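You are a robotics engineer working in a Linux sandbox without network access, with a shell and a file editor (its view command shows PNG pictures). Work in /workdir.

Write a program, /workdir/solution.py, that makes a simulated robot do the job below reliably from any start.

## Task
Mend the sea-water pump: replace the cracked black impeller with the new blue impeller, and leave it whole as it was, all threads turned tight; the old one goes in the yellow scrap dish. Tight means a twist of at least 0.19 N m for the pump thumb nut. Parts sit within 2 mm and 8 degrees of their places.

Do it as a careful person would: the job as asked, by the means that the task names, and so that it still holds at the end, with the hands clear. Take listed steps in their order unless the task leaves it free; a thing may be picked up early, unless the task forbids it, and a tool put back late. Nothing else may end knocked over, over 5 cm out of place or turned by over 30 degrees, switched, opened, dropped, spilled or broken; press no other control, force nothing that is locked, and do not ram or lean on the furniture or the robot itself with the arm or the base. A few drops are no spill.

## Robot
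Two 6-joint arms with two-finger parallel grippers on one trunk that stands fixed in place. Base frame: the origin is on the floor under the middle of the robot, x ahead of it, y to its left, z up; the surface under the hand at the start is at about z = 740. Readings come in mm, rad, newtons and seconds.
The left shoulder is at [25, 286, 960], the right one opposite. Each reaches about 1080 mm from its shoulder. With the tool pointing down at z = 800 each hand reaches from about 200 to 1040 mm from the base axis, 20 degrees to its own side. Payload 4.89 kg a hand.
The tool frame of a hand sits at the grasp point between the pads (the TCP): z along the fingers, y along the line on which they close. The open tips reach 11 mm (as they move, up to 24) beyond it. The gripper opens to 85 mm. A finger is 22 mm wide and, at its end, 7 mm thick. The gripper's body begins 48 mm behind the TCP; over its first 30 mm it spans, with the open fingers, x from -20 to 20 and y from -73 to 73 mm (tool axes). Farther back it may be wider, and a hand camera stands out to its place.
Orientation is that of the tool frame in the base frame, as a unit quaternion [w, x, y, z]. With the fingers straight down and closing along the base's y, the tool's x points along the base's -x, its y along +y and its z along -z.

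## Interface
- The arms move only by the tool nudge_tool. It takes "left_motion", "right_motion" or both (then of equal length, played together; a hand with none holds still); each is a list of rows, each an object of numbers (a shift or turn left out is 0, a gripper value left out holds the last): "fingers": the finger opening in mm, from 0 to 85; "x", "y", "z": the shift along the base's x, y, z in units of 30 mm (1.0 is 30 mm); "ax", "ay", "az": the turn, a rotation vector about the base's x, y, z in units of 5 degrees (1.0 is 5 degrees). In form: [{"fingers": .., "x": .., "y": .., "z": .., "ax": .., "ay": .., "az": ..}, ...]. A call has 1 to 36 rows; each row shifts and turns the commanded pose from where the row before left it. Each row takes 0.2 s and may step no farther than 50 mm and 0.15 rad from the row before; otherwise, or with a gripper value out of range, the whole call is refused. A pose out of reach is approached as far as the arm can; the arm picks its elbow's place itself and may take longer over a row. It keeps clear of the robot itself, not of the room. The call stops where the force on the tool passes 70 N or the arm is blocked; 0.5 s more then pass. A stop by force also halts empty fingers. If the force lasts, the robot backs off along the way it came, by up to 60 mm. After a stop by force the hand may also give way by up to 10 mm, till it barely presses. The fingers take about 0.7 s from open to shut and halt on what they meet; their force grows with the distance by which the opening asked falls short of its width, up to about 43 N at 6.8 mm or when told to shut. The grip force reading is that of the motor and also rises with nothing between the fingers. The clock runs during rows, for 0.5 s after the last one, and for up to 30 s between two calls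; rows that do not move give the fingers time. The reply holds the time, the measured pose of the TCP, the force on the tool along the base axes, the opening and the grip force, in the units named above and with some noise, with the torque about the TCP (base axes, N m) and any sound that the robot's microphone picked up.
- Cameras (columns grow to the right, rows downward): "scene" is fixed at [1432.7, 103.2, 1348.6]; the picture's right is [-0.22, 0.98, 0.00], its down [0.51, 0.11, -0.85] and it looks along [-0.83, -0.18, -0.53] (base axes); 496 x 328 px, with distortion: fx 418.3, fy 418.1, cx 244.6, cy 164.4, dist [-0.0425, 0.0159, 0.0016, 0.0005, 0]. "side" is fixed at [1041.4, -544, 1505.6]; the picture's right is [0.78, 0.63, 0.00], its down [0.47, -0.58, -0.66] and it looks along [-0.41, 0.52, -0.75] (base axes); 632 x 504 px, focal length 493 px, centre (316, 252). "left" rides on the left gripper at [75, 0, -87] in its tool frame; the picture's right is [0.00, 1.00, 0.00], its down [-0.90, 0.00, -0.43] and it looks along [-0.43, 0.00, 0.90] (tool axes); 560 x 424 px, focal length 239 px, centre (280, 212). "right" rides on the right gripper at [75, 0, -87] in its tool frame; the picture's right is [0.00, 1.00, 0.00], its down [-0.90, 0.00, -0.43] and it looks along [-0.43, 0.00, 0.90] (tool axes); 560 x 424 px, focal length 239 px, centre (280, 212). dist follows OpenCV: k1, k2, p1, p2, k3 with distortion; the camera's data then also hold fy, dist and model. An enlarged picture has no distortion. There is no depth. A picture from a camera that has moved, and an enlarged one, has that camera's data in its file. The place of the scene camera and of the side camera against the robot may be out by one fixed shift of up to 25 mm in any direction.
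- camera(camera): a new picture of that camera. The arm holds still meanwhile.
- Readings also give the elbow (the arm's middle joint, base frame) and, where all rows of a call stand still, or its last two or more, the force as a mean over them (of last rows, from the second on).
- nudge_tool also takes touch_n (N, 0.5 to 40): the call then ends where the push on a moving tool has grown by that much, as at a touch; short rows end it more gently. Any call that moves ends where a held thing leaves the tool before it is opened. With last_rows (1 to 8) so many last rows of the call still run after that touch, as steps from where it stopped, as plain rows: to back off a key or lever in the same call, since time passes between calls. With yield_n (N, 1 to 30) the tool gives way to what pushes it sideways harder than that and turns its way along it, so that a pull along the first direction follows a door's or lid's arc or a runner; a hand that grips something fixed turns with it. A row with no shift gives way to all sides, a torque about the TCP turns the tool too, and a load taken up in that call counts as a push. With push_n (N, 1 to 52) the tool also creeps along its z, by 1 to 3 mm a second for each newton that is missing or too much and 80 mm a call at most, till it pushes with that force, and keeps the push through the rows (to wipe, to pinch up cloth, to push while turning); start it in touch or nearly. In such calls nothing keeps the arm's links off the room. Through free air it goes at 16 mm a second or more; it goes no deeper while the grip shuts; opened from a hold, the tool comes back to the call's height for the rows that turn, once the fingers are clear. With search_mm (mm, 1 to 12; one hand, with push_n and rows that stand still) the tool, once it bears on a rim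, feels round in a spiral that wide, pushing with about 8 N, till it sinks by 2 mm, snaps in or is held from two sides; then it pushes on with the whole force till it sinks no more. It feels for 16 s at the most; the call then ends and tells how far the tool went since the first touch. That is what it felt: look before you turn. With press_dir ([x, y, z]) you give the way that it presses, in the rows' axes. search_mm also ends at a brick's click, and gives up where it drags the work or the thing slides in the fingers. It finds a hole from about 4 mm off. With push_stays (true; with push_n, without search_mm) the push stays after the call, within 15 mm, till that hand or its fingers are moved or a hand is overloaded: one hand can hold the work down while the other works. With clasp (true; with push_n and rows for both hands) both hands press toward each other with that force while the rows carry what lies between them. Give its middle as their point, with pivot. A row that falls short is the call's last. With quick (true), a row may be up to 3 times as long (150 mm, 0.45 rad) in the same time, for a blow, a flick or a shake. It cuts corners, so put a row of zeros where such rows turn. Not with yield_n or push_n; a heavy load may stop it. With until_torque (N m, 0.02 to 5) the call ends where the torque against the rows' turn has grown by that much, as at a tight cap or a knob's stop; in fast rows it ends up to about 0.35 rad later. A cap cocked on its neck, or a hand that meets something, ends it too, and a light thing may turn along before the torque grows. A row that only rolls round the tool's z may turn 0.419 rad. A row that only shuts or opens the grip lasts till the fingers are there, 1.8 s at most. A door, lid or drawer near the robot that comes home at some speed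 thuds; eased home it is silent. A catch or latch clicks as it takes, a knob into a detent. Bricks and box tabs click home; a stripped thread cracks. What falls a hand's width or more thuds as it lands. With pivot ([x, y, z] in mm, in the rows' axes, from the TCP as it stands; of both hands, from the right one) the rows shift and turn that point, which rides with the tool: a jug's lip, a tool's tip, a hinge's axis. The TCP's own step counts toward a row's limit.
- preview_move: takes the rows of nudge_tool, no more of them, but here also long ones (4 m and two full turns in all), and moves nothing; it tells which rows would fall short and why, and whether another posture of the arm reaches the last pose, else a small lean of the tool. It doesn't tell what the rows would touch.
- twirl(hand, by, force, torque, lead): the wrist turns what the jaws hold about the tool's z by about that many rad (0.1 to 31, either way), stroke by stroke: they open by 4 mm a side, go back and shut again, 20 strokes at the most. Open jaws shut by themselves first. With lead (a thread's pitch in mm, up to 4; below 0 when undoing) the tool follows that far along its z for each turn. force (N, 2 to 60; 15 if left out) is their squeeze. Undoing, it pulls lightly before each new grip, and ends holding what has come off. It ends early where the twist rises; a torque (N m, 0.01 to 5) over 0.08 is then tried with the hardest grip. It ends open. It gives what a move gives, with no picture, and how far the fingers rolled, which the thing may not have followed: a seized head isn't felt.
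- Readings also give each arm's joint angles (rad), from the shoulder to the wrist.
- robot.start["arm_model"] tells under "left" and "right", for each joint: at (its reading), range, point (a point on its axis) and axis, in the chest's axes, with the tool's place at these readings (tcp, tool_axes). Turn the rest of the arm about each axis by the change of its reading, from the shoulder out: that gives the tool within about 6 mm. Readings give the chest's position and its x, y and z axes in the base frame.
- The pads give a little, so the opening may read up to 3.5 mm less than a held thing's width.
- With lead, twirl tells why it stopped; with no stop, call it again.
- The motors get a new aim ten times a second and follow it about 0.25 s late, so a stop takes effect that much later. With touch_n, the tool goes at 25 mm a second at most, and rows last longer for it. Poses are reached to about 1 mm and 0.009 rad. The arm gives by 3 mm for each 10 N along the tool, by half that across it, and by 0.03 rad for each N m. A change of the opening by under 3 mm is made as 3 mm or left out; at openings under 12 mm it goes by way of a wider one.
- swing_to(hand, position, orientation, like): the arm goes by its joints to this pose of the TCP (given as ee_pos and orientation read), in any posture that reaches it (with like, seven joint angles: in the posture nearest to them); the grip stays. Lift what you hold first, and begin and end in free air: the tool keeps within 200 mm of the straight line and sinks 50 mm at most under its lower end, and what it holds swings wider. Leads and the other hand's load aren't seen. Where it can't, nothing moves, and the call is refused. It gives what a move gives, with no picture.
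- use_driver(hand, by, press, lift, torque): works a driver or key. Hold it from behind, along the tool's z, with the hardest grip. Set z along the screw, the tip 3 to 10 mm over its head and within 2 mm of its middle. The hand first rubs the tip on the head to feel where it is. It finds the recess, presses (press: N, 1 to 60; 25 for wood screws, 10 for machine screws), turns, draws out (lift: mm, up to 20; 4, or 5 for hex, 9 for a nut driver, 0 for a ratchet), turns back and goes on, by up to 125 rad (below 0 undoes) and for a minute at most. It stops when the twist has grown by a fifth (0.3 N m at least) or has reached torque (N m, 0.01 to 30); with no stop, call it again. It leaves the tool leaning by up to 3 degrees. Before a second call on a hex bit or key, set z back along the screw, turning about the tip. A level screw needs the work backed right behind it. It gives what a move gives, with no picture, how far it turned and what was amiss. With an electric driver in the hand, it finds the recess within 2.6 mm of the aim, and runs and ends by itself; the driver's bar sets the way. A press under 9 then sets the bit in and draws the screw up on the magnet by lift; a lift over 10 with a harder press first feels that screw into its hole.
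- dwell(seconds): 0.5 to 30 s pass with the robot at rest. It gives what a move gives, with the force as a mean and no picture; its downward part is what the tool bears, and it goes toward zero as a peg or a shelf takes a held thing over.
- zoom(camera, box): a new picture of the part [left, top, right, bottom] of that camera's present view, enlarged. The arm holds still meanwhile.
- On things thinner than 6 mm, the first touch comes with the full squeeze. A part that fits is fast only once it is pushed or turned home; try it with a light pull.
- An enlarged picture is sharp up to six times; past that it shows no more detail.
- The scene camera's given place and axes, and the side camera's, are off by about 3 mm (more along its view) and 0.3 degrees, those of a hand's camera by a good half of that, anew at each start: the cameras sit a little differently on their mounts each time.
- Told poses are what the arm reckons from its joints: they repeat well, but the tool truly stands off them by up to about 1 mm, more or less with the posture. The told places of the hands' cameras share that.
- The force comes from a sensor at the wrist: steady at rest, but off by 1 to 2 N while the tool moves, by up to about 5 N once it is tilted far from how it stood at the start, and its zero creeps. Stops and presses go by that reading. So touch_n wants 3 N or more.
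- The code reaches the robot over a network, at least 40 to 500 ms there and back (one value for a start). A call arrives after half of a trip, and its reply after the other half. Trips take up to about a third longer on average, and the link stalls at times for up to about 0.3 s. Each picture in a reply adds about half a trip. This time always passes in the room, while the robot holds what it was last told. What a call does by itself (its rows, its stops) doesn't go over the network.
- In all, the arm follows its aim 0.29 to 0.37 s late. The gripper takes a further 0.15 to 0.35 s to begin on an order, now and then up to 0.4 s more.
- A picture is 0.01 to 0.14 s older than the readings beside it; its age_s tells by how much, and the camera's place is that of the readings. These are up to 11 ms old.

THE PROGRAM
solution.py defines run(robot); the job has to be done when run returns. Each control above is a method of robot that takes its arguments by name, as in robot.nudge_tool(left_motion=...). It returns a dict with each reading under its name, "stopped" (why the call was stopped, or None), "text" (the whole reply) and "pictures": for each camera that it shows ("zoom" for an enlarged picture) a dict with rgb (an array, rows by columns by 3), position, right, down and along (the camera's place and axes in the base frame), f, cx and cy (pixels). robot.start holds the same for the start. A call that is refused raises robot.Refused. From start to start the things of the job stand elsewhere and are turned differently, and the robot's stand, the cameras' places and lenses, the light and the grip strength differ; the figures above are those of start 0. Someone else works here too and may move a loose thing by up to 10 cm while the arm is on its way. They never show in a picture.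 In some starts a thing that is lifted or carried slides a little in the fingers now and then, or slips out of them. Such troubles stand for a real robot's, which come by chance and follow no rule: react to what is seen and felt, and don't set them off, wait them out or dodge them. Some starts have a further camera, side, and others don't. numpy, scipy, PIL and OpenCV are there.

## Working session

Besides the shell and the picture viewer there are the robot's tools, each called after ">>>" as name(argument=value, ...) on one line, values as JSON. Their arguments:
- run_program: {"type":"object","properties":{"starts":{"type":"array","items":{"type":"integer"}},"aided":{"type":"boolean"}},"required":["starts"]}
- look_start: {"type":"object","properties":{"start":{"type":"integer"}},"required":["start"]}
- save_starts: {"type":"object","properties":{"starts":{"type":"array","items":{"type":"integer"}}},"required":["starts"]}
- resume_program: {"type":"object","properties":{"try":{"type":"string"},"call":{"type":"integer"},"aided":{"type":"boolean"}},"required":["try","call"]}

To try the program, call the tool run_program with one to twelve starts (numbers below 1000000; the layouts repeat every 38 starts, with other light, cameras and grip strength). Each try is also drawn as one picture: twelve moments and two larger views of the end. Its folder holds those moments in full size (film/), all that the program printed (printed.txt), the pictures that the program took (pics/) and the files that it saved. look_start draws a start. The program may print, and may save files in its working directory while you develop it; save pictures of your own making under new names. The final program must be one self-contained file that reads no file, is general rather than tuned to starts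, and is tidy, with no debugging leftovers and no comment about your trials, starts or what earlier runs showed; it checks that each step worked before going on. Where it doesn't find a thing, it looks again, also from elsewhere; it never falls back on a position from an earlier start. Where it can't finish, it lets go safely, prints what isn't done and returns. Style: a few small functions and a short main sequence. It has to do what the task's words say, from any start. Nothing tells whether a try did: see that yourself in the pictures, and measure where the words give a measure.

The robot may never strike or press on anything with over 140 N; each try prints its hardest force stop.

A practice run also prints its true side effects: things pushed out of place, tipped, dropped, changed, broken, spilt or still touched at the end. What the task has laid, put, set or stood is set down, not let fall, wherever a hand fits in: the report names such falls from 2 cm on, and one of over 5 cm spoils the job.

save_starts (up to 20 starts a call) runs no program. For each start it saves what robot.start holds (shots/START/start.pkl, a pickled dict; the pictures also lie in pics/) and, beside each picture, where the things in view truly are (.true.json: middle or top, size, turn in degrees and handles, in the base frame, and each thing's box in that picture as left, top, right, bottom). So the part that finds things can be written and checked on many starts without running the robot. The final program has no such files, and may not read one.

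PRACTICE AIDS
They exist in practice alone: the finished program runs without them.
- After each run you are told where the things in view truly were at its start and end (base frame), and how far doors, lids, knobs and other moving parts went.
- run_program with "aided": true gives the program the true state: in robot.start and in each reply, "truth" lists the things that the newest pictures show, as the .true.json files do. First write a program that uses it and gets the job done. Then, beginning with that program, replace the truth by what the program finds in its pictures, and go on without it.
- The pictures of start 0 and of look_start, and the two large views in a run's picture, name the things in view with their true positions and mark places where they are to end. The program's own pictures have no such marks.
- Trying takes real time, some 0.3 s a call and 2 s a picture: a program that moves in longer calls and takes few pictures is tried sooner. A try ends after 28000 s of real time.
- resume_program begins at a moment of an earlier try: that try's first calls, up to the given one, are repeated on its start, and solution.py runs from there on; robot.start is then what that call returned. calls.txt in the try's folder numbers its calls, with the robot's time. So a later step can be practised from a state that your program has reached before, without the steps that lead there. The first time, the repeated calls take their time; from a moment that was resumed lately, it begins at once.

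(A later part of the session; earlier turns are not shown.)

```bash
cd /workdir && ls && cat dev.py && echo ------- && cat e.py && cat vis0.py && cat lg.sh && cat mont.py
```

```text
a1.py
d0.npy
dev.py
e.py
g1.py
lg.sh
mont.py
pics
runs
shots
solution.py
start0
summ.py
v
vis0.py
import numpy as np, pickle, time
from scipy.spatial.transform import Rotation as Rot
np.set_printoptions(precision=2,suppress=True,linewidth=200)
_log=open('log.txt','w')
def print(*a): _log.write(' '.join(map(str,a))+'\n'); _log.flush()
def rot(q): return Rot.from_quat([q[1],q[2],q[3],q[0]])
DOWN = Rot.from_quat([0,1,0,0])
def yawR(deg): return Rot.from_euler('z',deg,degrees=True)*DOWN
class Arm:
    def __init__(s,robot,side):
        s.r=robot; s.side=side; s.last=robot.start; s.sync(); s.n=0; s.log=[]
    def sync(s):
        s.p=np.array(s.last[s.side+'_ee_pos'],float); s.R=rot(s.last[s.side+'_orientation'])
    def show(s,tag,r,full=False):
        s.last=r; h=s.side
        e=(rot(r[h+'_orientation'])*DOWN.inv()).as_euler('xyz',degrees=True)
        extra=[l for l in r['text'].split('\n') if not l.startswith(('left_','right_','chest','time_s','left joints','right joints','truth'))]
        print(f"{tag:10s} t={r['time_s']} p={r[h+'_ee_pos']} e={e} F={r[h+'_ft_force']} T={r[h+'_ft_torque']} w={r[h+'_width']} g={r[h+'_grasp_force']} j6={r[h+'_joint angles'][6]} stop={r['stopped']}",extra or '')
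        return r
    def rows(s,rows,tag='rows',**kw):
        r=s.show(tag,s.r.nudge_tool(**{s.side+'_motion':rows},**kw)); s.sync(); return r
    def go(s,p=None,R=None,fingers=None,step=45,rest=0,tag='go',**kw):
        p=s.p if p is None else np.array(p,float); R=s.R if R is None else R
        d=p-s.p; rv=(R*s.R.inv()).as_rotvec()
        n=max(1,int(np.ceil(max(np.linalg.norm(d)/step,np.linalg.norm(rv)/0.14))))
        row=dict(zip(('x','y','z','ax','ay','az'),map(float,np.r_[d/n/30,np.degrees(rv)/n/5])))
        if fingers is not None: row['fingers']=fingers
        r=s.show(tag,s.r.nudge_tool(**{s.side+'_motion':[row]*n+[{}]*rest},**kw))
        s.p=p; s.R=R
        if r['stopped'] or 'out of reach' in r['text']: s.sync()
        return r
    def by(s,d,**kw): return s.go(s.p+d,**kw)
    def grip(s,w): return s.show('grip',s.r.nudge_tool(**{s.side+'_motion':[{'fingers':w}]}))
    def dwell(s,t=0.5): return s.show('dwell',s.r.dwell(seconds=t))
    def twirl(s,**kw):
        r=s.show('twirl',s.r.twirl(hand=s.side,**kw)); s.sync(); return r
    def cam(s):
        r=s.r.camera(camera=s.side); s.last={**s.last,**r}; return r['pictures'][s.side]
    def zoomat(s,pt,half,cam=None):
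        R=rot(s.last[s.side+'_orientation']); p=np.array(s.last[s.side+'_ee_pos'])
        c=R.inv().apply(np.array(pt)-p)-[75,0,-87.4]
        x=c[1]; y=c@[-0.9027,0,-0.4303]; z=c@[-0.4303,0,0.9027]
        u=280+238.8*x/z; v=212+238.8*y/z; hv=238.8*half/z; hu=hv*560/424
        r=s.r.zoom(camera=s.side,box=[float(max(0,u-hu)),float(max(0,v-hv)),float(min(560,u+hu)),float(min(424,v+hv))])
        s.last={**s.last,**r}
        return r['pictures']['zoom']
    def truth(s,*names):
        for t in s.last.get('truth',[]):
            if not names or any(n in t['name'] for n in names): print('     ',t)
def rollrows(a,step=0.415):
    n=int(np.ceil(abs(a)/step)); return [{'az':float(np.degrees(a)/n/5)}]*n
def j6(A): return A.last[A.side+'_joint angles'][6]*(1 if A.side=='right' else -1)
def yaw_of(A): return (A.R*DOWN.inv()).as_euler('xyz',degrees=True)[2]
def roll_to_j6(A,j,**kw):
    a=j6(A)-j
    if abs(a)<0.01: return
    p,R=A.p,A.R
    A.rows(rollrows(a),tag='roll',**kw); A.p=p; A.R=Rot.from_rotvec([0,0,a])*R
def roll_to_yaw(A,y):
    h=np.arctan2(A.p[1]+(420 if A.side=='right' else -420),A.p[0]-60)-np.arcsin(133/np.hypot(A.p[1]+(420 if A.side=='right' else -420),A.p[0]-60))*(1 if A.side=='right' else -1)
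    roll_to_j6(A,h-np.radians(y))
def nt(A,n):
    ts=[t for t in A.last.get('truth',[]) if 'nut' in t['name']]
    if ts: print('     ',min(ts,key=lambda t:np.linalg.norm(np.array(t['centre'][:2])-n[:2])))

def undo(A,n,z=859):
    A.go(np.r_[n[:2],z+25],fingers=31)
    roll_to_j6(A,2.8)
    A.go(np.r_[n[:2],z],step=15)
    for k in range(10):
        p,R=A.p,A.R
        rows=([{'fingers':31},{'z':-2.4/30}]+rollrows(-5.6) if k else [])+[{'fingers':17},{'z':2.4/30}]+rollrows(5.6)
        r=A.rows(rows,tag='stroke'); A.p=p+[0,0,0 if k else 2.4]; A.R=R if k else Rot.from_rotvec([0,0,5.6])*R
        if k>=5 and r[A.side+'_ft_force'][2]>-2.5:
            r=A.by([0,0,2],rest=2,tag='pull')
            if r[A.side+'_ft_force'][2]>-4: return
            A.by([0,0,-2])
def pump(robot):
    t=[t for t in robot.start['truth'] if t['name']=='pump chamber'][0]
    c=np.array(t['centre'])+[0,9,33]
    side=min(('left','right'),key=lambda s:np.hypot(c[0]-60,c[1]-(420 if s=='left' else -420)))
    return c,side
def put(A,xy,z,w,top=900):
    A.go(np.r_[A.p[:2],top]); A.go(np.r_[xy,top]); A.go(np.r_[xy,z+5]); A.go(np.r_[xy,z-5],touch_n=4,step=2,tag='touch')
    A.grip(w)
def exact(A,p,R=None,n=3):
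    p=np.array(p,float); R=A.R if R is None else R
    A.go(p,R,rest=1)
    for i in range(n):
        e=p-A.last[A.side+'_ee_pos']; er=R*rot(A.last[A.side+'_orientation']).inv()
        if np.abs(e).max()<0.25 and er.magnitude()<0.004: break
        A.go(A.p+e,er*A.R,tag='fix')
    A.p=p; A.R=R
def T(A,name,near=None):
    ts=[t for t in A.last['truth'] if name in t['name']]
    if near is not None: ts.sort(key=lambda t:np.linalg.norm(np.array(t['centre'][:2])-near[:2]))
    print('     ',name,[(t['centre'],t['yaw'],t['tilt']) for t in ts[:1]])
-------
def run(robot):
    c=np.array([795.8,-94.5,841]); A=Arm(robot,'right'); n=c+[-33.8,19.5,0]
    def step(a,**kw):
        r=A.r.nudge_tool(right_motion=rollrows(-a,0.2)+[{},{},{}],**kw); A.last=r; A.sync()
        ts=[t for t in r.get('truth',[]) if 'nut' in t['name'] and t['centre'][2]>800]
        print(round(j6(A),3),r['right_ft_torque'][2],r['right_ft_force'],r['right_grasp_force'],r['stopped'],[l for l in r['text'].split('\n') if 'sound' in l or 'hear' in l],[(t['yaw']) for t in ts])
        return r
    step(2.0); A.cam(); T(A,'nut',n)
    for k in range(16):
        r=step(0.2)
        if k%4==3: A.cam(); T(A,'nut',n)
    A.cam(); T(A,'nut',n)
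    A.rows([{'fingers':31}]+rollrows(4.5)+[{'fingers':0}],tag='back')
    for k in range(14):
        r=step(0.1 if k<8 else 0.3)
        if k%4==3: A.cam(); T(A,'nut',n)
    A.cam(); T(A,'nut',n)
    A.grip(31); A.by([0,0,30]); roll_to_yaw(A,0)
    A.go(c+[0,0,40],DOWN); A.go(c+[0,0,13]); A.grip(0)
    for k in range(6): A.by([-5,0,0],step=2,rest=2,tag='drag')
    A.cam(); A.truth('pedestal','cover')
    A.by([30,0,0],step=3,rest=2,tag='drag')
    for k in range(4): A.by([0,0,3],step=2,rest=2,tag='lift')
    A.cam(); A.truth('pedestal','cover')
    A.by([0,0,-12],step=2); A.grip(31); A.by([0,0,40])
import json,glob,numpy as np,cv2
from PIL import Image
from scipy.spatial.transform import Rotation as Rot
from scipy.optimize import least_squares
from scipy import ndimage as ndi
np.set_printoptions(precision=2,suppress=True,linewidth=200)
def load(f):
    p=json.load(open(f[:-4]+'.json')); p={k:(np.array(v) if isinstance(v,list) else v) for k,v in p.items()}
    p['rgb']=np.array(Image.open(f).convert('RGB')); return p
def zooms(run): return [load(f) for f in sorted(glob.glob(f'runs/{run}/pics/*zoom.png'))]
def proj(p,X,d=np.zeros(6)):
    R=np.array([p['right'],p['down'],p['along']]).T
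    c=((X-p['position'])@R-d[:3])@Rot.from_rotvec(d[3:]).as_matrix()
    return np.stack([p['cx']+p['f']*c[...,0]/c[...,2],p['cy']+p['f']*c[...,1]/c[...,2]],-1)
def rect(p,c,half,res,d=np.zeros(6),off=0.5):
    g=np.arange(-half,half+res/2,res)
    X=np.stack(np.broadcast_arrays(c[0]+g[:,None],c[1]+g[None,:],c[2]),-1)
    uv=(proj(p,X,d)-off).astype(np.float32)
    return cv2.remap(p['rgb'],uv[...,0],uv[...,1],cv2.INTER_CUBIC)
def hole(p,c,d):
    im=rect(p,c,8,0.05,d).astype(float).mean(-1)
    im=ndi.gaussian_filter(im,1.5)
    t=(np.median(im[im>np.percentile(im,40)])+np.percentile(im,4))/2
    m=im<t; lab,n=ndi.label(ndi.binary_fill_holes(m)); k=np.argmax(ndi.sum(m,lab,range(1,n+1)))+1
    cs,_=cv2.findContours((lab==k).astype(np.uint8),0,1); h=cv2.convexHull(cs[0])
    mm=np.zeros(im.shape,np.uint8); cv2.fillConvexPoly(mm,h,1)
    y,x=ndi.center_of_mass(mm)
    return np.array([c[0]-8+y*.05,c[1]-8+x*.05,c[2]]),np.sqrt(mm.sum()/np.pi)*.05
def calib(run,c):
    Z=zooms(run)[:3]; obs=[]
    ang=np.radians([30,150,270])
    for p in Z:
        for a in ang:
            h,r=hole(p,c+39*np.array([np.cos(a),np.sin(a),0]),np.zeros(6)); obs.append((p,a,proj(p,h),r,h))
    def res(v):
        return np.r_[np.concatenate([proj(p,np.array([v[6]+v[9]*np.cos(a+v[8]),v[7]+v[9]*np.sin(a+v[8]),c[2]]),v[:6])-uv for p,a,uv,r,h in obs]),v[:3]/3*.2,v[3:6]/.005*.2]
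    s=least_squares(res,np.r_[np.zeros(6),c[:2],0,39])
    return s.x,s.fun,obs
if __name__=='__main__':
  for run,c in (('007_start0',[795,-95,841]),('007_start1',[795,55,841]),('007_start3',[795,-45,841]),('007_start4',[795,55,841])):
    c=np.array(c,float)
    x,f,obs=calib(run,c)
    print(run,x[:3],np.degrees(x[3:6]),x[6:8],np.degrees(x[8]),x[9],np.abs(f[:18]).max().round(2),np.mean([o[3] for o in obs]))
    print(np.array([o[4][:2]-c[:2] for o in obs]).reshape(3,3,2).mean(1).ravel())
sed -e 's/ e=\[/ e[/; s/  */ /g; s/stop=None//; s/stop=stopped in row/ST/; s/(right hand): the force on the tool changed by as much as you asked//; s/ j6=[-0-9.]*//; s/T=\[[^]]*, /Tz=[/' $1 | cut -c1-${2:-135}
import sys
from PIL import Image
def mont(files,out,cols,scale=1.0,crop=None):
    ims=[Image.open(f).convert('RGB') for f in files]
    if crop: ims=[i.crop(crop) for i in ims]
    w=int(max(i.width for i in ims)*scale);h=int(max(i.height for i in ims)*scale)
    rows=(len(ims)+cols-1)//cols
    M=Image.new('RGB',(w*cols,h*rows))
    for k,i in enumerate(ims):
        M.paste(i.resize((int(i.width*scale),int(i.height*scale)),Image.LANCZOS),((k%cols)*w,(k//cols)*h))
    M.save(out)
if __name__=='__main__':
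    mont(sys.argv[4:],sys.argv[1],int(sys.argv[2]),float(sys.argv[3]))
```

```bash
cd /workdir && ls runs && cat runs/012_start0/calls.txt | tail -30 | cut -c1-200 && cat runs/013_start0/calls.txt | tail -40 | cut -c1-200; cat g1.py; cat summ.py; python3 summ.py
```

```text
003_start2
004_start0
005_start0
006_start0
006_start38
007_start0
007_start1
007_start3
007_start4
008_start0
009_start0
010_start0
011_start0
012_start0
013_start0
218 439.2 s nudge_tool
219 439.5 s zoom
220 441.9 s nudge_tool
221 443.2 s nudge_tool
222 444.2 s nudge_tool
223 445.9 s nudge_tool
224 447.4 s nudge_tool
225 449.3 s nudge_tool
226 449.5 s zoom
227 452.1 s nudge_tool
228 453.2 s nudge_tool
229 454.9 s nudge_tool
230 456.4 s nudge_tool
231 457.9 s nudge_tool
232 459.4 s nudge_tool
233 460.6 s nudge_tool
234 460.9 s zoom
235 464.8 s nudge_tool
236 465.0 s zoom
237 473.4 s nudge_tool
238 473.7 s zoom
239 482.3 s nudge_tool
240 482.6 s zoom
241 491.0 s nudge_tool
242 491.2 s zoom
243 499.9 s nudge_tool
244 500.1 s zoom
245 509.0 s nudge_tool
246 509.2 s zoom
247 514.5 s nudge_tool
272 556.8 s nudge_tool
273 558.5 s nudge_tool
274 560.2 s nudge_tool
275 561.9 s nudge_tool
276 562.1 s camera
277 564.0 s nudge_tool
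278 565.6 s nudge_tool
279 567.4 s nudge_tool
280 569.0 s nudge_tool
281 569.3 s camera
282 571.3 s nudge_tool
283 573.1 s nudge_tool
284 575.0 s nudge_tool
285 576.9 s nudge_tool
286 577.1 s camera
287 579.2 s nudge_tool
288 581.0 s nudge_tool
289 581.3 s camera
290 583.5 s nudge_tool
291 584.6 s nudge_tool
292 585.7 s nudge_tool
293 586.8 s nudge_tool
294 587.9 s nudge_tool
295 589.5 s nudge_tool
296 591.4 s nudge_tool
297 593.3 s nudge_tool
298 595.2 s nudge_tool
299 597.0 s nudge_tool
300 598.9 s nudge_tool
301 600.8 s nudge_tool
302 601.1 s camera
303 604.5 s nudge_tool
304 606.1 s nudge_tool
305 607.8 s nudge_tool
306 609.5 s nudge_tool
307 611.1 s nudge_tool
308 611.5 s camera
309 613.8 s nudge_tool
310 615.6 s nudge_tool
311 616.7 s nudge_tool
from vis0 import *
c=np.array([795,-95,841.])
x,f,obs=calib('007_start0',c)
def res(v):
    return np.r_[np.concatenate([proj(p,np.array([v[6]+39*np.cos(a+v[8]),v[7]+39*np.sin(a+v[8]),c[2]]),v[:6])-uv for p,a,uv,r,h in obs]),v[:3]/3*.2,v[3:6]/.005*.2]
s=least_squares(res,x[:9]); d=s.x[:6]; print(s.x, np.abs(s.fun).max()); np.save('d0.npy',d)
Z7=zooms('007_start0'); Z8=zooms('008_start0'); print(len(Z7),len(Z8))
def panel(p,c,half):
    im=rect(p,np.array(c,float),half,half/310,d).copy()
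    n=im.shape[0]
    for k in range(-int(half//10)*10,int(half)+1,10):
        q=int(round((k+half)/half*310))
        for l in range(-int(half//10)*10,int(half)+1,10):
            r=int(round((l+half)/half*310)); cv2.drawMarker(im,(q,r),(255,0,255),cv2.MARKER_CROSS,5 if (k or l) else 15)
    return im[:620,:620]
P=[panel(Z7[3+8+2],[575,-184.5,764],16),panel(Z7[-4],[625,-100,754],52),panel(Z7[-3],[795.3,-95,821],58),panel(Z8[-1],[637,30.7,771],26),panel(Z8[-4],[796,-94.5,837],50),panel(Z8[-4],[796,-94.5,795],52)]
Image.fromarray(np.vstack([np.hstack(P[:3]),np.hstack(P[3:])])).save('v/a.png')
import pickle,json,glob,numpy as np
for i in range(40):
    s=pickle.load(open(f'shots/{i}/start.pkl','rb'))
    th={}
    for f in glob.glob(f'shots/{i}/pics/*.true.json'):
        for t in json.load(open(f))['things']:
            th[(t['name'],tuple(t.get('centre',t.get('top'))))]=t
    print(i, list(s['pictures']), 'L',s['left_ee_pos'],'R',s['right_ee_pos'],'chest',s['chest position'], s['left_orientation'], s['right_orientation'])
    print('    ',' | '.join(f"{k[0].replace('pump ','')[:9]} {[int(x) for x in k[1]]} {int(t['yaw'])}" for k,t in sorted(th.items()) if 'inside' not in k[0] and 'cover' not in k[0] and 'nut' not in k[0]))
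0 ['scene', 'right', 'left', 'side'] L [538.3, 156.9, 1085.6] R [553.9, -318.9, 1057.4] chest [-0.1, -0.1, 960.2] [0.0, 0.0, 1.0, 0.0] [0.0, 0.0, 1.0, 0.0]
     new blue  [637, 30, 760] 3 | chamber [795, -104, 808] 180 | leaflet [833, -377, 873] 179 | pedestal [795, -95, 793] 180 | yellow sc [495, -90, 761] 180
1 ['scene', 'right', 'left', 'side'] L [610.2, 393.1, 1081.5] R [593.7, -219.8, 1126.7] chest [0.1, 0.1, 960.0] [0.0, 0.0, 1.0, 0.0] [0.0, 0.0, 1.0, 0.0]
     new blue  [608, 174, 760] -136 | chamber [795, 46, 808] 180 | leaflet [760, -224, 873] -175
2 ['scene', 'right', 'left', 'side'] L [529.0, 186.9, 1089.4] R [504.7, -242.9, 1116.1] chest [0.1, 0.2, 960.1] [0.001, -0.001, 1.0, -0.001] [-0.001, 0.001, 1.0, 0.001]
     new blue  [697, 56, 760] -175 | chamber [845, -104, 808] 180 | leaflet [780, -374, 873] 178 | yellow sc [545, -90, 761] 180
3 ['scene', 'right', 'left', 'side'] L [619.1, 225.7, 1055.3] R [644.0, -254.4, 1053.8] chest [-0.1, 0.1, 960.0] [-0.001, 0.002, 1.0, 0.0] [0.0, 0.0, 1.0, 0.0]
     new blue  [642, 16, 760] 49 | chamber [795, -54, 808] 180 | kit board [795, -20, 744] 180 | leaflet [762, -314, 873] -178 | pedestal [795, -45, 793] 180 | yellow sc [495, -40, 761] 180
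4 ['scene', 'right', 'left', 'side'] L [635.7, 354.4, 1076.7] R [542.6, -140.4, 1058.4] chest [0.1, 0.1, 960.1] [0.0, -0.001, 1.0, 0.0] [0.0, 0.0, 1.0, 0.0]
     new blue  [648, 172, 760] 134 | chamber [795, 46, 808] 180 | leaflet [753, -221, 873] -180 | pedestal [795, 55, 793] 180 | yellow sc [495, 60, 761] 180
5 ['scene', 'right', 'left', 'side'] L [502.6, 247.1, 1113.3] R [515.3, -221.1, 1124.7] chest [0.1, 0.0, 960.1] [-0.001, 0.0, 1.0, 0.0] [0.001, 0.001, 1.0, 0.001]
     new blue  [701, 66, 760] -169 | chamber [845, -4, 808] 180 | yellow sc [545, 10, 761] 180
6 ['scene', 'right', 'left', 'side'] L [624.6, 338.6, 1109.2] R [695.0, -294.8, 1042.2] chest [0.0, 0.1, 960.1] [0.001, 0.0, 1.0, 0.0] [0.0, 0.0, 1.0, 0.0]
     new blue  [657, 74, 760] 127 | chamber [795, -4, 808] 180 | leaflet [760, -277, 873] 175 | pedestal [795, 5, 793] 180
7 ['scene', 'right', 'left', 'side'] L [536.9, 160.7, 1025.6] R [598.0, -342.2, 1056.3] chest [-0.1, 0.0, 960.0] [0.0, 0.0, 1.0, 0.0] [0.0, -0.001, 1.0, 0.0]
     new blue  [627, -48, 760] -76 | chamber [795, -154, 808] 180 | kit board [795, -120, 744] 180 | leaflet [821, -417, 873] -176 | pedestal [795, -145, 793] 180 | yellow sc [495, -140, 761] 180
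8 ['scene', 'right', 'left', 'side'] L [536.9, 311.9, 1060.4] R [605.9, -211.7, 1065.8] chest [0.2, -0.1, 960.2] [-0.001, 0.0, 1.0, 0.0] [0.0, 0.001, 1.0, 0.0]
     new blue  [678, 110, 760] 165 | chamber [845, 46, 808] 180 | leaflet [731, -229, 873] -174 | yellow sc [545, 60, 761] 180
9 ['scene', 'right', 'left', 'side'] L [606.4, 349.3, 1046.2] R [535.1, -167.4, 1028.0] chest [-0.1, 0.1, 960.1] [0.0, 0.0, 1.0, -0.001] [0.0, 0.0, 1.0, 0.0]
     new blue  [660, 90, 760] -72 | chamber [795, -4, 808] 180 | kit board [795, 30, 744] 180 | leaflet [761, -273, 873] -174 | pedestal [795, 5, 793] 180 | yellow sc [495, 10, 761] 180
10 ['scene', 'right', 'left', 'side'] L [549.3, 111.6, 1032.7] R [635.3, -285.6, 1068.2] chest [0.1, -0.0, 959.9] [0.0, 0.0, 1.0, -0.001] [0.0, 0.0, 1.0, 0.0]
     new blue  [587, 4, 760] 167 | chamber [795, -104, 808] 180 | kit board [795, -70, 744] 180 | leaflet [716, -377, 873] 179 | pedestal [795, -95, 793] 180 | yellow sc [495, -90, 761] 180
11 ['scene', 'right', 'left', 'side'] L [501.0, 319.2, 1060.7] R [584.6, -212.0, 1117.1] chest [0.0, 0.1, 960.0] [0.0, 0.0, 1.0, 0.0] [-0.001, 0.001, 1.0, 0.0]
     new blue  [672, 220, 760] -136 | chamber [795, 46, 808] 180 | leaflet [809, -213, 873] -179 | yellow sc [495, 60, 761] 180
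12 ['scene', 'right', 'left', 'side'] L [541.4, 147.1, 1063.3] R [501.8, -249.3, 1080.4] chest [0.2, 0.0, 960.1] [0.001, -0.001, 1.0, -0.001] [0.0, 0.001, 1.0, 0.0]
     new blue  [741, 81, 760] -25 | chamber [895, -104, 808] 180 | leaflet [835, -374, 873] -176 | yellow sc [595, -90, 761] 180
13 ['scene', 'right', 'left', 'side'] L [573.9, 256.2, 1074.9] R [579.0, -205.0, 1035.9] chest [0.1, 0.0, 959.9] [0.0, 0.0, 1.0, -0.001] [-0.001, 0.001, 1.0, 0.001]
     new blue  [620, 59, 760] -73 | chamber [845, -54, 808] 180 | kit board [845, -20, 744] 180 | leaflet [822, -305, 873] 178 | pedestal [845, -45, 793] 180 | yellow sc [545, -40, 761] 180
14 ['scene', 'right', 'left', 'side'] L [546.8, 121.3, 1118.0] R [521.1, -305.1, 1052.1] chest [-0.1, -0.0, 960.1] [0.0, 0.0, 1.0, 0.0] [0.0, 0.0, 1.0, 0.0]
     new blue  [644, -1, 760] 158 | chamber [795, -104, 808] 180 | leaflet [837, -371, 873] -175 | yellow sc [495, -90, 761] -180
15 ['scene', 'right', 'left', 'side'] L [525.9, 305.5, 1079.5] R [517.1, -217.3, 1057.3] chest [0.1, -0.1, 960.2] [-0.001, 0.0, 1.0, 0.0] [0.001, 0.001, 1.0, 0.0]
     new blue  [654, 152, 760] 111 | chamber [845, -4, 808] 180 | leaflet [764, -277, 873] 174 | yellow sc [545, 10, 761] 180
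16 ['scene', 'right', 'left', 'side'] L [585.3, 226.7, 1045.8] R [527.8, -188.0, 1122.7] chest [-0.1, 0.1, 959.9] [0.001, 0.0, 1.0, 0.0] [0.0, 0.0, 1.0, 0.001]
     new blue  [690, 51, 760] -69 | chamber [845, -54, 808] 180 | yellow sc [545, -40, 761] 180
17 ['scene', 'right', 'left', 'side'] L [546.7, 124.6, 1043.5] R [651.5, -281.7, 1053.6] chest [-0.0, 0.1, 960.0] [0.0, 0.0, 1.0, 0.0] [0.0, 0.0, 1.0, 0.0]
     new blue  [564, 48, 760] 23 | chamber [795, -104, 808] 180 | kit board [795, -70, 744] 180 | leaflet [813, -378, 873] 179 | pedestal [795, -95, 793] 180 | yellow sc [495, -90, 761] 180
18 ['scene', 'right', 'left', 'side'] L [514.2, 223.4, 1044.9] R [591.1, -390.1, 1035.1] chest [-0.1, 0.1, 959.9] [0.0, 0.0, 1.0, 0.0] [0.0, 0.0, 1.0, -0.001]
     new blue  [659, 41, 760] 81 | chamber [795, -104, 808] 180 | leaflet [791, -372, 873] 178 | yellow sc [495, -90, 761] 180
19 ['scene', 'right', 'left', 'side'] L [639.6, 224.1, 1069.2] R [522.3, -372.2, 1049.6] chest [-0.0, -0.0, 959.8] [0.0, 0.0, 1.0, 0.0] [0.0, 0.0, 1.0, 0.0]
     new blue  [711, -23, 760] 75 | chamber [895, -154, 808] 180 | leaflet [856, -421, 873] 176 | yellow sc [595, -140, 761] -180
20 ['scene', 'right', 'left', 'side'] L [610.9, 293.9, 1094.3] R [601.1, -189.9, 1116.9] chest [-0.0, -0.0, 960.1] [0.0, 0.0, 1.0, 0.0] [0.002, 0.0, 1.0, -0.001]
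     new blue  [647, 120, 760] 54 | chamber [845, -4, 808] 180 | leaflet [856, -267, 873] -179 | yellow sc [545, 10, 761] 180
21 ['scene', 'right', 'left', 'side'] L [639.7, 243.1, 1061.2] R [585.0, -340.3, 1084.1] chest [0.1, -0.1, 960.0] [0.0, 0.001, 1.0, -0.002] [0.0, 0.0, 1.0, 0.0]
     new blue  [650, 74, 760] -129 | chamber [795, -104, 808] 180 | leaflet [832, -373, 873] 175 | yellow sc [495, -90, 761] 180
22 ['scene', 'right', 'left', 'side'] L [593.5, 261.8, 1073.3] R [590.4, -328.4, 1035.6] chest [0.0, 0.0, 959.9] [0.0, 0.001, 1.0, -0.002] [0.001, 0.0, 1.0, 0.0]
     new blue  [653, 123, 760] 16 | chamber [795, -54, 808] 180 | leaflet [745, -320, 873] -179 | pedestal [795, -45, 793] 180 | yellow sc [495, -40, 761] 180
23 ['scene', 'right', 'left', 'side'] L [618.0, 143.2, 1021.7] R [554.7, -234.5, 1052.5] chest [0.2, 0.1, 959.8] [0.0, -0.001, 1.0, 0.0] [0.0, 0.0, 1.0, 0.0]
     new blue  [676, 27, 760] 53 | chamber [795, -104, 808] 180 | kit board [795, -70, 744] 180 | leaflet [820, -370, 873] 174 | pedestal [795, -95, 793] 180 | yellow sc [495, -90, 761] 180
24 ['scene', 'right', 'left', 'side'] L [607.9, 341.0, 1076.6] R [612.7, -207.9, 1113.1] chest [-0.1, 0.1, 960.0] [0.0, 0.0, 1.0, 0.0] [0.0, 0.0, 1.0, 0.0]
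     new blue  [604, 71, 760] 127 | chamber [795, -4, 808] 180 | leaflet [741, -266, 873] 176 | pedestal [795, 5, 793] 180 | yellow sc [495, 10, 761] 180
25 ['scene', 'right', 'left', 'side'] L [532.3, 175.9, 1032.6] R [637.2, -404.0, 1120.5] chest [0.1, 0.2, 960.1] [0.0, 0.001, 1.0, 0.0] [0.0, 0.0, 1.0, -0.001]
     new blue  [559, 40, 760] 85 | chamber [795, -104, 808] 180 | leaflet [846, -377, 873] 178 | yellow sc [495, -90, 761] 180
26 ['scene', 'right', 'left', 'side'] L [616.2, 272.4, 1069.0] R [568.2, -205.4, 1090.9] chest [-0.2, -0.1, 960.1] [0.001, 0.0, 1.0, 0.0] [0.0, 0.0, 1.0, 0.0]
     new blue  [630, 113, 760] 143 | chamber [795, -54, 808] 180 | leaflet [766, -326, 873] -174 | pedestal [795, -45, 793] 180 | yellow sc [495, -40, 761] 180
27 ['scene', 'right', 'left', 'side'] L [539.1, 153.4, 1109.5] R [565.5, -315.1, 1076.9] chest [0.1, -0.0, 959.9] [0.0, 0.0, 1.0, 0.0] [0.0, 0.0, 1.0, 0.0]
     new blue  [747, 14, 760] -112 | chamber [895, -104, 808] 180 | leaflet [769, -371, 873] -175 | yellow sc [595, -90, 761] 180
28 ['scene', 'right', 'left', 'side'] L [543.3, 243.5, 1061.3] R [531.7, -176.9, 1059.9] chest [-0.0, -0.1, 960.0] [0.001, 0.0, 1.0, 0.0] [0.0, 0.001, 1.0, 0.0]
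     new blue  [588, 181, 760] 25 | chamber [795, -4, 808] 180 | leaflet [862, -258, 873] 178 | pedestal [795, 5, 793] 180 | yellow sc [495, 10, 761] 180
29 ['scene', 'right', 'left', 'side'] L [542.9, 140.3, 1076.3] R [600.3, -390.3, 1052.0] chest [-0.1, -0.0, 959.8] [0.0, 0.0, 1.0, 0.0] [0.0, 0.0, 1.0, -0.001]
     new blue  [550, 46, 760] -55 | chamber [795, -104, 808] 180 | leaflet [756, -369, 873] -179 | yellow sc [495, -90, 761] 180
30 ['scene', 'right', 'left', 'side'] L [524.0, 199.0, 1038.0] R [675.9, -376.7, 1039.6] chest [-0.2, 0.1, 960.2] [0.0, 0.0, 1.0, 0.0] [0.0, 0.0, 1.0, -0.001]
     new blue  [618, 17, 760] -10 | chamber [845, -104, 808] 180 | leaflet [826, -364, 873] 179 | pedestal [845, -95, 793] 180 | yellow sc [545, -90, 761] 180
31 ['scene', 'right', 'left', 'side'] L [666.8, 389.5, 1076.8] R [627.3, -183.7, 1099.3] chest [0.0, -0.0, 959.9] [0.0, 0.0, 1.0, 0.0] [0.0, 0.0, 1.0, 0.0]
     new blue  [600, 115, 760] -52 | chamber [795, -4, 808] 180 | kit board [795, 30, 744] 180 | leaflet [753, -251, 873] 180 | pedestal [795, 5, 793] 180 | yellow sc [495, 10, 761] 180
32 ['scene', 'right', 'left', 'side'] L [535.2, 164.6, 1087.5] R [641.1, -352.7, 1109.7] chest [0.1, -0.0, 959.9] [0.0, 0.001, 1.0, 0.0] [0.001, 0.0, 1.0, -0.002]
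     new blue  [722, -14, 760] 123 | chamber [845, -154, 808] 180 | leaflet [799, -413, 873] 178 | yellow sc [545, -140, 761] 180
33 ['scene', 'right', 'left', 'side'] L [532.1, 343.2, 1078.1] R [537.1, -161.1, 1072.5] chest [-0.1, 0.0, 960.0] [0.001, 0.001, 1.0, 0.0] [0.0, 0.0, 1.0, 0.001]
     new blue  [593, 123, 760] 162 | chamber [795, 46, 808] 180 | leaflet [837, -227, 873] 177 | yellow sc [495, 60, 761] 180
34 ['scene', 'right', 'left', 'side'] L [554.5, 371.6, 1112.8] R [547.6, -119.6, 1061.2] chest [-0.1, 0.0, 960.0] [-0.001, 0.0, 1.0, 0.0] [0.0, 0.001, 1.0, 0.0]
     new blue  [633, 183, 760] -131 | chamber [845, 46, 808] 180 | leaflet [839, -223, 873] -176 | yellow sc [545, 60, 761] 180
35 ['scene', 'right', 'left', 'side'] L [543.3, 138.6, 1059.9] R [600.1, -318.2, 1106.6] chest [0.0, 0.0, 959.9] [0.0, -0.001, 1.0, -0.001] [0.0, 0.0, 1.0, 0.0]
     new blue  [664, 4, 760] 86 | chamber [795, -154, 808] 180 | leaflet [796, -411, 873] 178 | pedestal [795, -145, 793] 180 | yellow sc [495, -140, 761] 180
36 ['scene', 'right', 'left', 'side'] L [480.7, 287.2, 1107.0] R [521.7, -205.3, 1048.0] chest [0.1, 0.1, 960.0] [-0.001, -0.001, 1.0, 0.0] [0.0, 0.0, 1.0, 0.0]
     new blue  [647, 128, 760] 25 | chamber [795, 46, 808] 180 | leaflet [815, -211, 873] -179 | yellow sc [495, 60, 761] 180
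37 ['scene', 'right', 'left', 'side'] L [623.7, 236.0, 1075.6] R [669.7, -310.6, 1033.5] chest [-0.1, 0.0, 960.1] [0.0, 0.001, 1.0, 0.0] [0.0, 0.0, 1.0, 0.0]
     new blue  [640, 46, 760] 179 | chamber [845, -104, 808] 180 | kit board [845, -70, 744] 180 | leaflet [859, -359, 873] 177 | pedestal [845, -95, 793] 180 | yellow sc [545, -90, 761] 180
38 ['scene', 'right', 'left', 'side'] L [530.8, 179.6, 1101.5] R [656.0, -339.9, 1056.4] chest [0.1, 0.2, 960.3] [0.0, 0.0, 1.0, 0.0] [0.001, 0.0, 1.0, 0.0]
     new blue  [637, 30, 760] 3 | chamber [795, -104, 808] 180 | kit board [795, -70, 744] 180 | leaflet [833, -377, 873] 179 | pedestal [795, -95, 793] 180 | yellow sc [495, -90, 761] 180
39 ['scene', 'right', 'left', 'side'] L [559.8, 341.7, 1067.2] R [528.2, -187.6, 1083.8] chest [-0.0, 0.1, 960.1] [0.0, 0.0, 1.0, 0.0] [0.0, 0.0, 1.0, 0.0]
     new blue  [608, 174, 760] -136 | chamber [795, 46, 808] 180 | leaflet [760, -224, 873] -175 | yellow sc [495, 60, 761] -180
```

```bash
cd /workdir && sh lg.sh runs/012_start0/log.txt 170 | tail -32; echo; sh lg.sh runs/013_start0/log.txt 170 | head -40; ls runs/013_start0; tail -5 runs/013_start0/calls.txt
```

```text
ins t=436.3 p=[795.9, -94.5, 854.2] e[-0. 0.11 -0.34] F=[-0.7, -1.1, 3.7] Tz=[0.01] w=20.8 g=42.6  
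grip t=438.2 p=[795.8, -94.4, 854.2] e[-0. 0.11 -0.34] F=[-0.2, 0.0, 0.4] Tz=[0.02] w=31.9 g=0.1  
go t=439.2 p=[795.9, -94.8, 889.9] e[-0. 0.11 -0.34] F=[-0.2, 0.3, 0.5] Tz=[0.0] w=31.9 g=0.1  
 cover [([796.0, -105.0, 830.0], 180.0, 0)]
go t=441.9 p=[666.2, -183.7, 890.0] e[ 0.11 -0.11 -0.23] F=[0.4, 0.1, 0.2] Tz=[0.0] w=34.9 g=0.0  
go t=443.2 p=[666.4, -183.6, 807.0] e[ 0.11 -0.11 -0.23] F=[0.1, -0.6, 0.6] Tz=[0.02] w=34.9 g=0.0  
go t=444.2 p=[666.3, -183.8, 776.7] e[ 0.11 -0.11 -0.23] F=[-0.1, -0.3, 0.6] Tz=[0.02] w=34.9 g=0.0  
grip t=445.9 p=[666.2, -183.8, 776.4] e[ 0.11 -0.11 -0.23] F=[0.1, -0.5, 0.4] Tz=[0.02] w=24.4 g=42.6  
go t=447.4 p=[666.1, -183.8, 884.9] e[ 0.11 0. -0.23] F=[0.5, -0.1, -0.5] Tz=[0.0] w=24.4 g=42.5  
go t=449.3 p=[761.4, -74.2, 880.5] e[ 0.11 -0.11 -0.23] F=[-0.3, -0.5, -0.4] Tz=[0.01] w=24.4 g=42.5  
 nut [([762.0, -75.0, 861.0], 80.0, 1)]
roll t=452.1 p=[761.0, -74.6, 880.0] e[ -0.22 -0.35 176.91] F=[0.2, -0.5, 0.0] Tz=[0.02] w=24.4 g=42.6  
go t=453.2 p=[761.2, -74.7, 870.5] e[ -0.22 -0.35 176.79] F=[-0.3, -0.1, 0.3] Tz=[0.01] w=24.4 g=42.6  
ins t=454.9 p=[761.2, -74.8, 866.4] e[ -0.1 -0.35 176.79] F=[0.0, 0.0, 0.5] Tz=[0.02] w=24.4 g=42.6  
ins t=456.4 p=[761.2, -74.7, 864.4] e[ -0.1 -0.35 176.79] F=[0.3, -0.3, 0.0] Tz=[0.02] w=24.4 g=43.0  
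ins t=457.9 p=[761.3, -74.6, 862.2] e[ -0.1 -0.35 176.79] F=[0.3, 0.0, -0.1] Tz=[0.02] w=24.4 g=43.1  
ins t=459.4 p=[761.3, -74.8, 860.2] e[ -0.1 -0.35 176.79] F=[-0.2, -0.9, 0.3] Tz=[0.02] w=24.4 g=42.9  
ins t=460.6 p=[760.8, -75.1, 859.0] e[ -0.1 -0.35 176.79] F=[-1.2, -1.5, 1.5] Tz=[0.02] w=24.4 g=42.7 ST 2 (right hand): the force on the tool changed by as much as was a
 nut [([762.0, -76.0, 839.0], -103.0, 0)]
stroke t=464.8 p=[761.1, -75.0, 858.3] e[ -0.22 -0.29 -143.78] F=[-0.5, -0.3, -2.2] Tz=[0.03] w=24.4 g=43.3  
 nut [([762.0, -76.0, 839.0], -64.0, 0)]
stroke t=473.4 p=[761.1, -74.9, 861.3] e[ -0.03 -0.47 -144.36] F=[-0.2, -0.1, 4.5] Tz=[0.03] w=24.8 g=20.8  
 nut [([762.0, -76.0, 838.0], -26.0, 0)]
stroke t=482.3 p=[760.6, -75.4, 861.2] e[ -0.32 -0.26 -144.25] F=[0.2, -0.1, 3.8] Tz=[0.04] w=24.8 g=16.4  
 nut [([762.0, -76.0, 837.0], 14.0, 0)]
stroke t=491.0 p=[761.0, -75.0, 861.0] e[ -0.14 -0.44 -144.36] F=[0.6, 0.2, 0.9] Tz=[0.04] w=24.4 g=15.8  
 nut [([762.0, -76.0, 836.0], 53.0, 0)]
stroke t=499.9 p=[760.9, -75.0, 861.2] e[ 0.11 -0.4 -144.14] F=[0.1, -0.3, 3.9] Tz=[0.04] w=24.8 g=20.8  
 nut [([762.0, -76.0, 835.0], 92.0, 0)]
stroke t=509.0 p=[760.8, -75.1, 860.9] e[ 0. -0.36 -144. ] F=[0.2, -0.1, 0.8] Tz=[0.05] w=24.8 g=15.6  
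 nut [([762.0, -76.0, 834.0], 131.0, 0)]
back t=514.5 p=[760.6, -74.9, 862.0] e[ 0.12 -0.34 176.91] F=[0.0, -0.3, 0.5] Tz=[-0.01] w=24.4 g=17.0  

-0.801 -0.02 [0.2, -0.8, 0.7] 16.5 None [] [16.0]
 nut [([762.0, -76.0, 834.0], 16.0, 0)]
-0.602 0.0 [0.3, 0.2, 0.4] 15.9 None [] [5.0]
-0.401 -0.01 [0.6, -0.3, 0.3] 16.7 None [] [-7.0]
-0.201 0.01 [0.1, -0.4, 0.8] 16.6 None [] [-18.0]
0.0 -0.01 [-0.2, -0.3, 0.5] 16.4 None [] [-30.0]
 nut [([762.0, -76.0, 834.0], -30.0, 0)]
0.201 0.0 [-0.7, -0.5, 0.1] 16.5 None [] [-41.0]
0.4 0.01 [-0.2, -0.2, 0.3] 16.0 None [] [-53.0]
0.6 0.01 [-0.9, 0.1, 0.2] 15.9 None [] [-64.0]
0.799 0.0 [-0.7, -0.6, -3.1] 16.2 None [] [-75.0]
 nut [([762.0, -76.0, 834.0], -75.0, 0)]
0.998 0.04 [-0.8, -0.4, -0.4] 16.4 None [] [-87.0]
1.197 0.05 [-0.8, -0.4, -0.5] 16.4 None [] [-98.0]
1.398 0.05 [-0.9, -0.3, 0.6] 16.1 None [] [-109.0]
1.597 0.04 [-0.6, -0.2, -0.4] 16.5 None [] [-120.0]
 nut [([762.0, -76.0, 833.0], -120.0, 0)]
1.798 0.06 [0.0, 0.2, 0.9] 16.2 None [] [-131.0]
1.993 0.07 [-0.7, -0.3, 0.2] 16.2 None [] [-141.0]
2.194 0.07 [-0.7, 0.2, 0.3] 17.1 None [] [-150.0]
2.403 0.0 [-0.1, -0.1, 0.6] 0.0 stopped in row 4 (right hand): the held thing left the tool; the commanded pose is now the measured one [] [-152.0]
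 nut [([762.0, -76.0, 833.0], -152.0, 0)]
 nut [([762.0, -76.0, 833.0], -152.0, 0)]
back t=555.1 p=[761.1, -75.1, 865.8] e[ -0. -0.62 136.72] F=[-0.9, -0.9, 3.9] Tz=[0.02] w=0.0 g=33.1  
-2.004 0.04 [0.3, 0.7, 3.7] 32.3 None [] [-152.0]
-1.902 0.04 [1.6, 0.0, 3.9] 35.1 None [] [-152.0]
-1.806 0.04 [1.7, -0.1, 4.3] 33.0 None [] [-152.0]
-1.703 0.04 [0.2, -0.3, 5.3] 33.0 None [] [-152.0]
 nut [([762.0, -76.0, 833.0], -152.0, 0)]
-1.599 0.04 [-0.1, -0.1, 4.6] 32.5 None [] [-152.0]
-1.501 0.03 [-0.5, -0.1, 4.9] 35.0 None [] [-152.0]
-1.403 0.04 [1.5, 0.9, 4.8] 32.8 None [] [-152.0]
-1.3 0.03 [2.0, 0.4, 4.7] 32.8 None [] [-152.0]
 nut [([762.0, -76.0, 833.0], -152.0, 0)]
-1.002 0.03 [1.2, -1.3, 4.8] 32.8 None [] [-152.0]
-0.7 0.04 [-0.3, -2.8, 5.3] 32.3 None [] [-152.0]
-0.394 0.04 [2.5, -1.7, 4.6] 32.9 None [] [-152.0]
-0.098 0.05 [0.0, -2.5, 5.5] 32.9 None [] [-152.0]
 nut [([761.0, -76.0, 833.0], -152.0, 0)]
0.206 0.04 [-0.5, -2.0, 5.5] 32.8 None [] [-152.0]
calls.txt
film
film.png
log.txt
pics
printed.txt
solution.py
307 611.1 s nudge_tool
308 611.5 s camera
309 613.8 s nudge_tool
310 615.6 s nudge_tool
311 616.7 s nudge_tool
```

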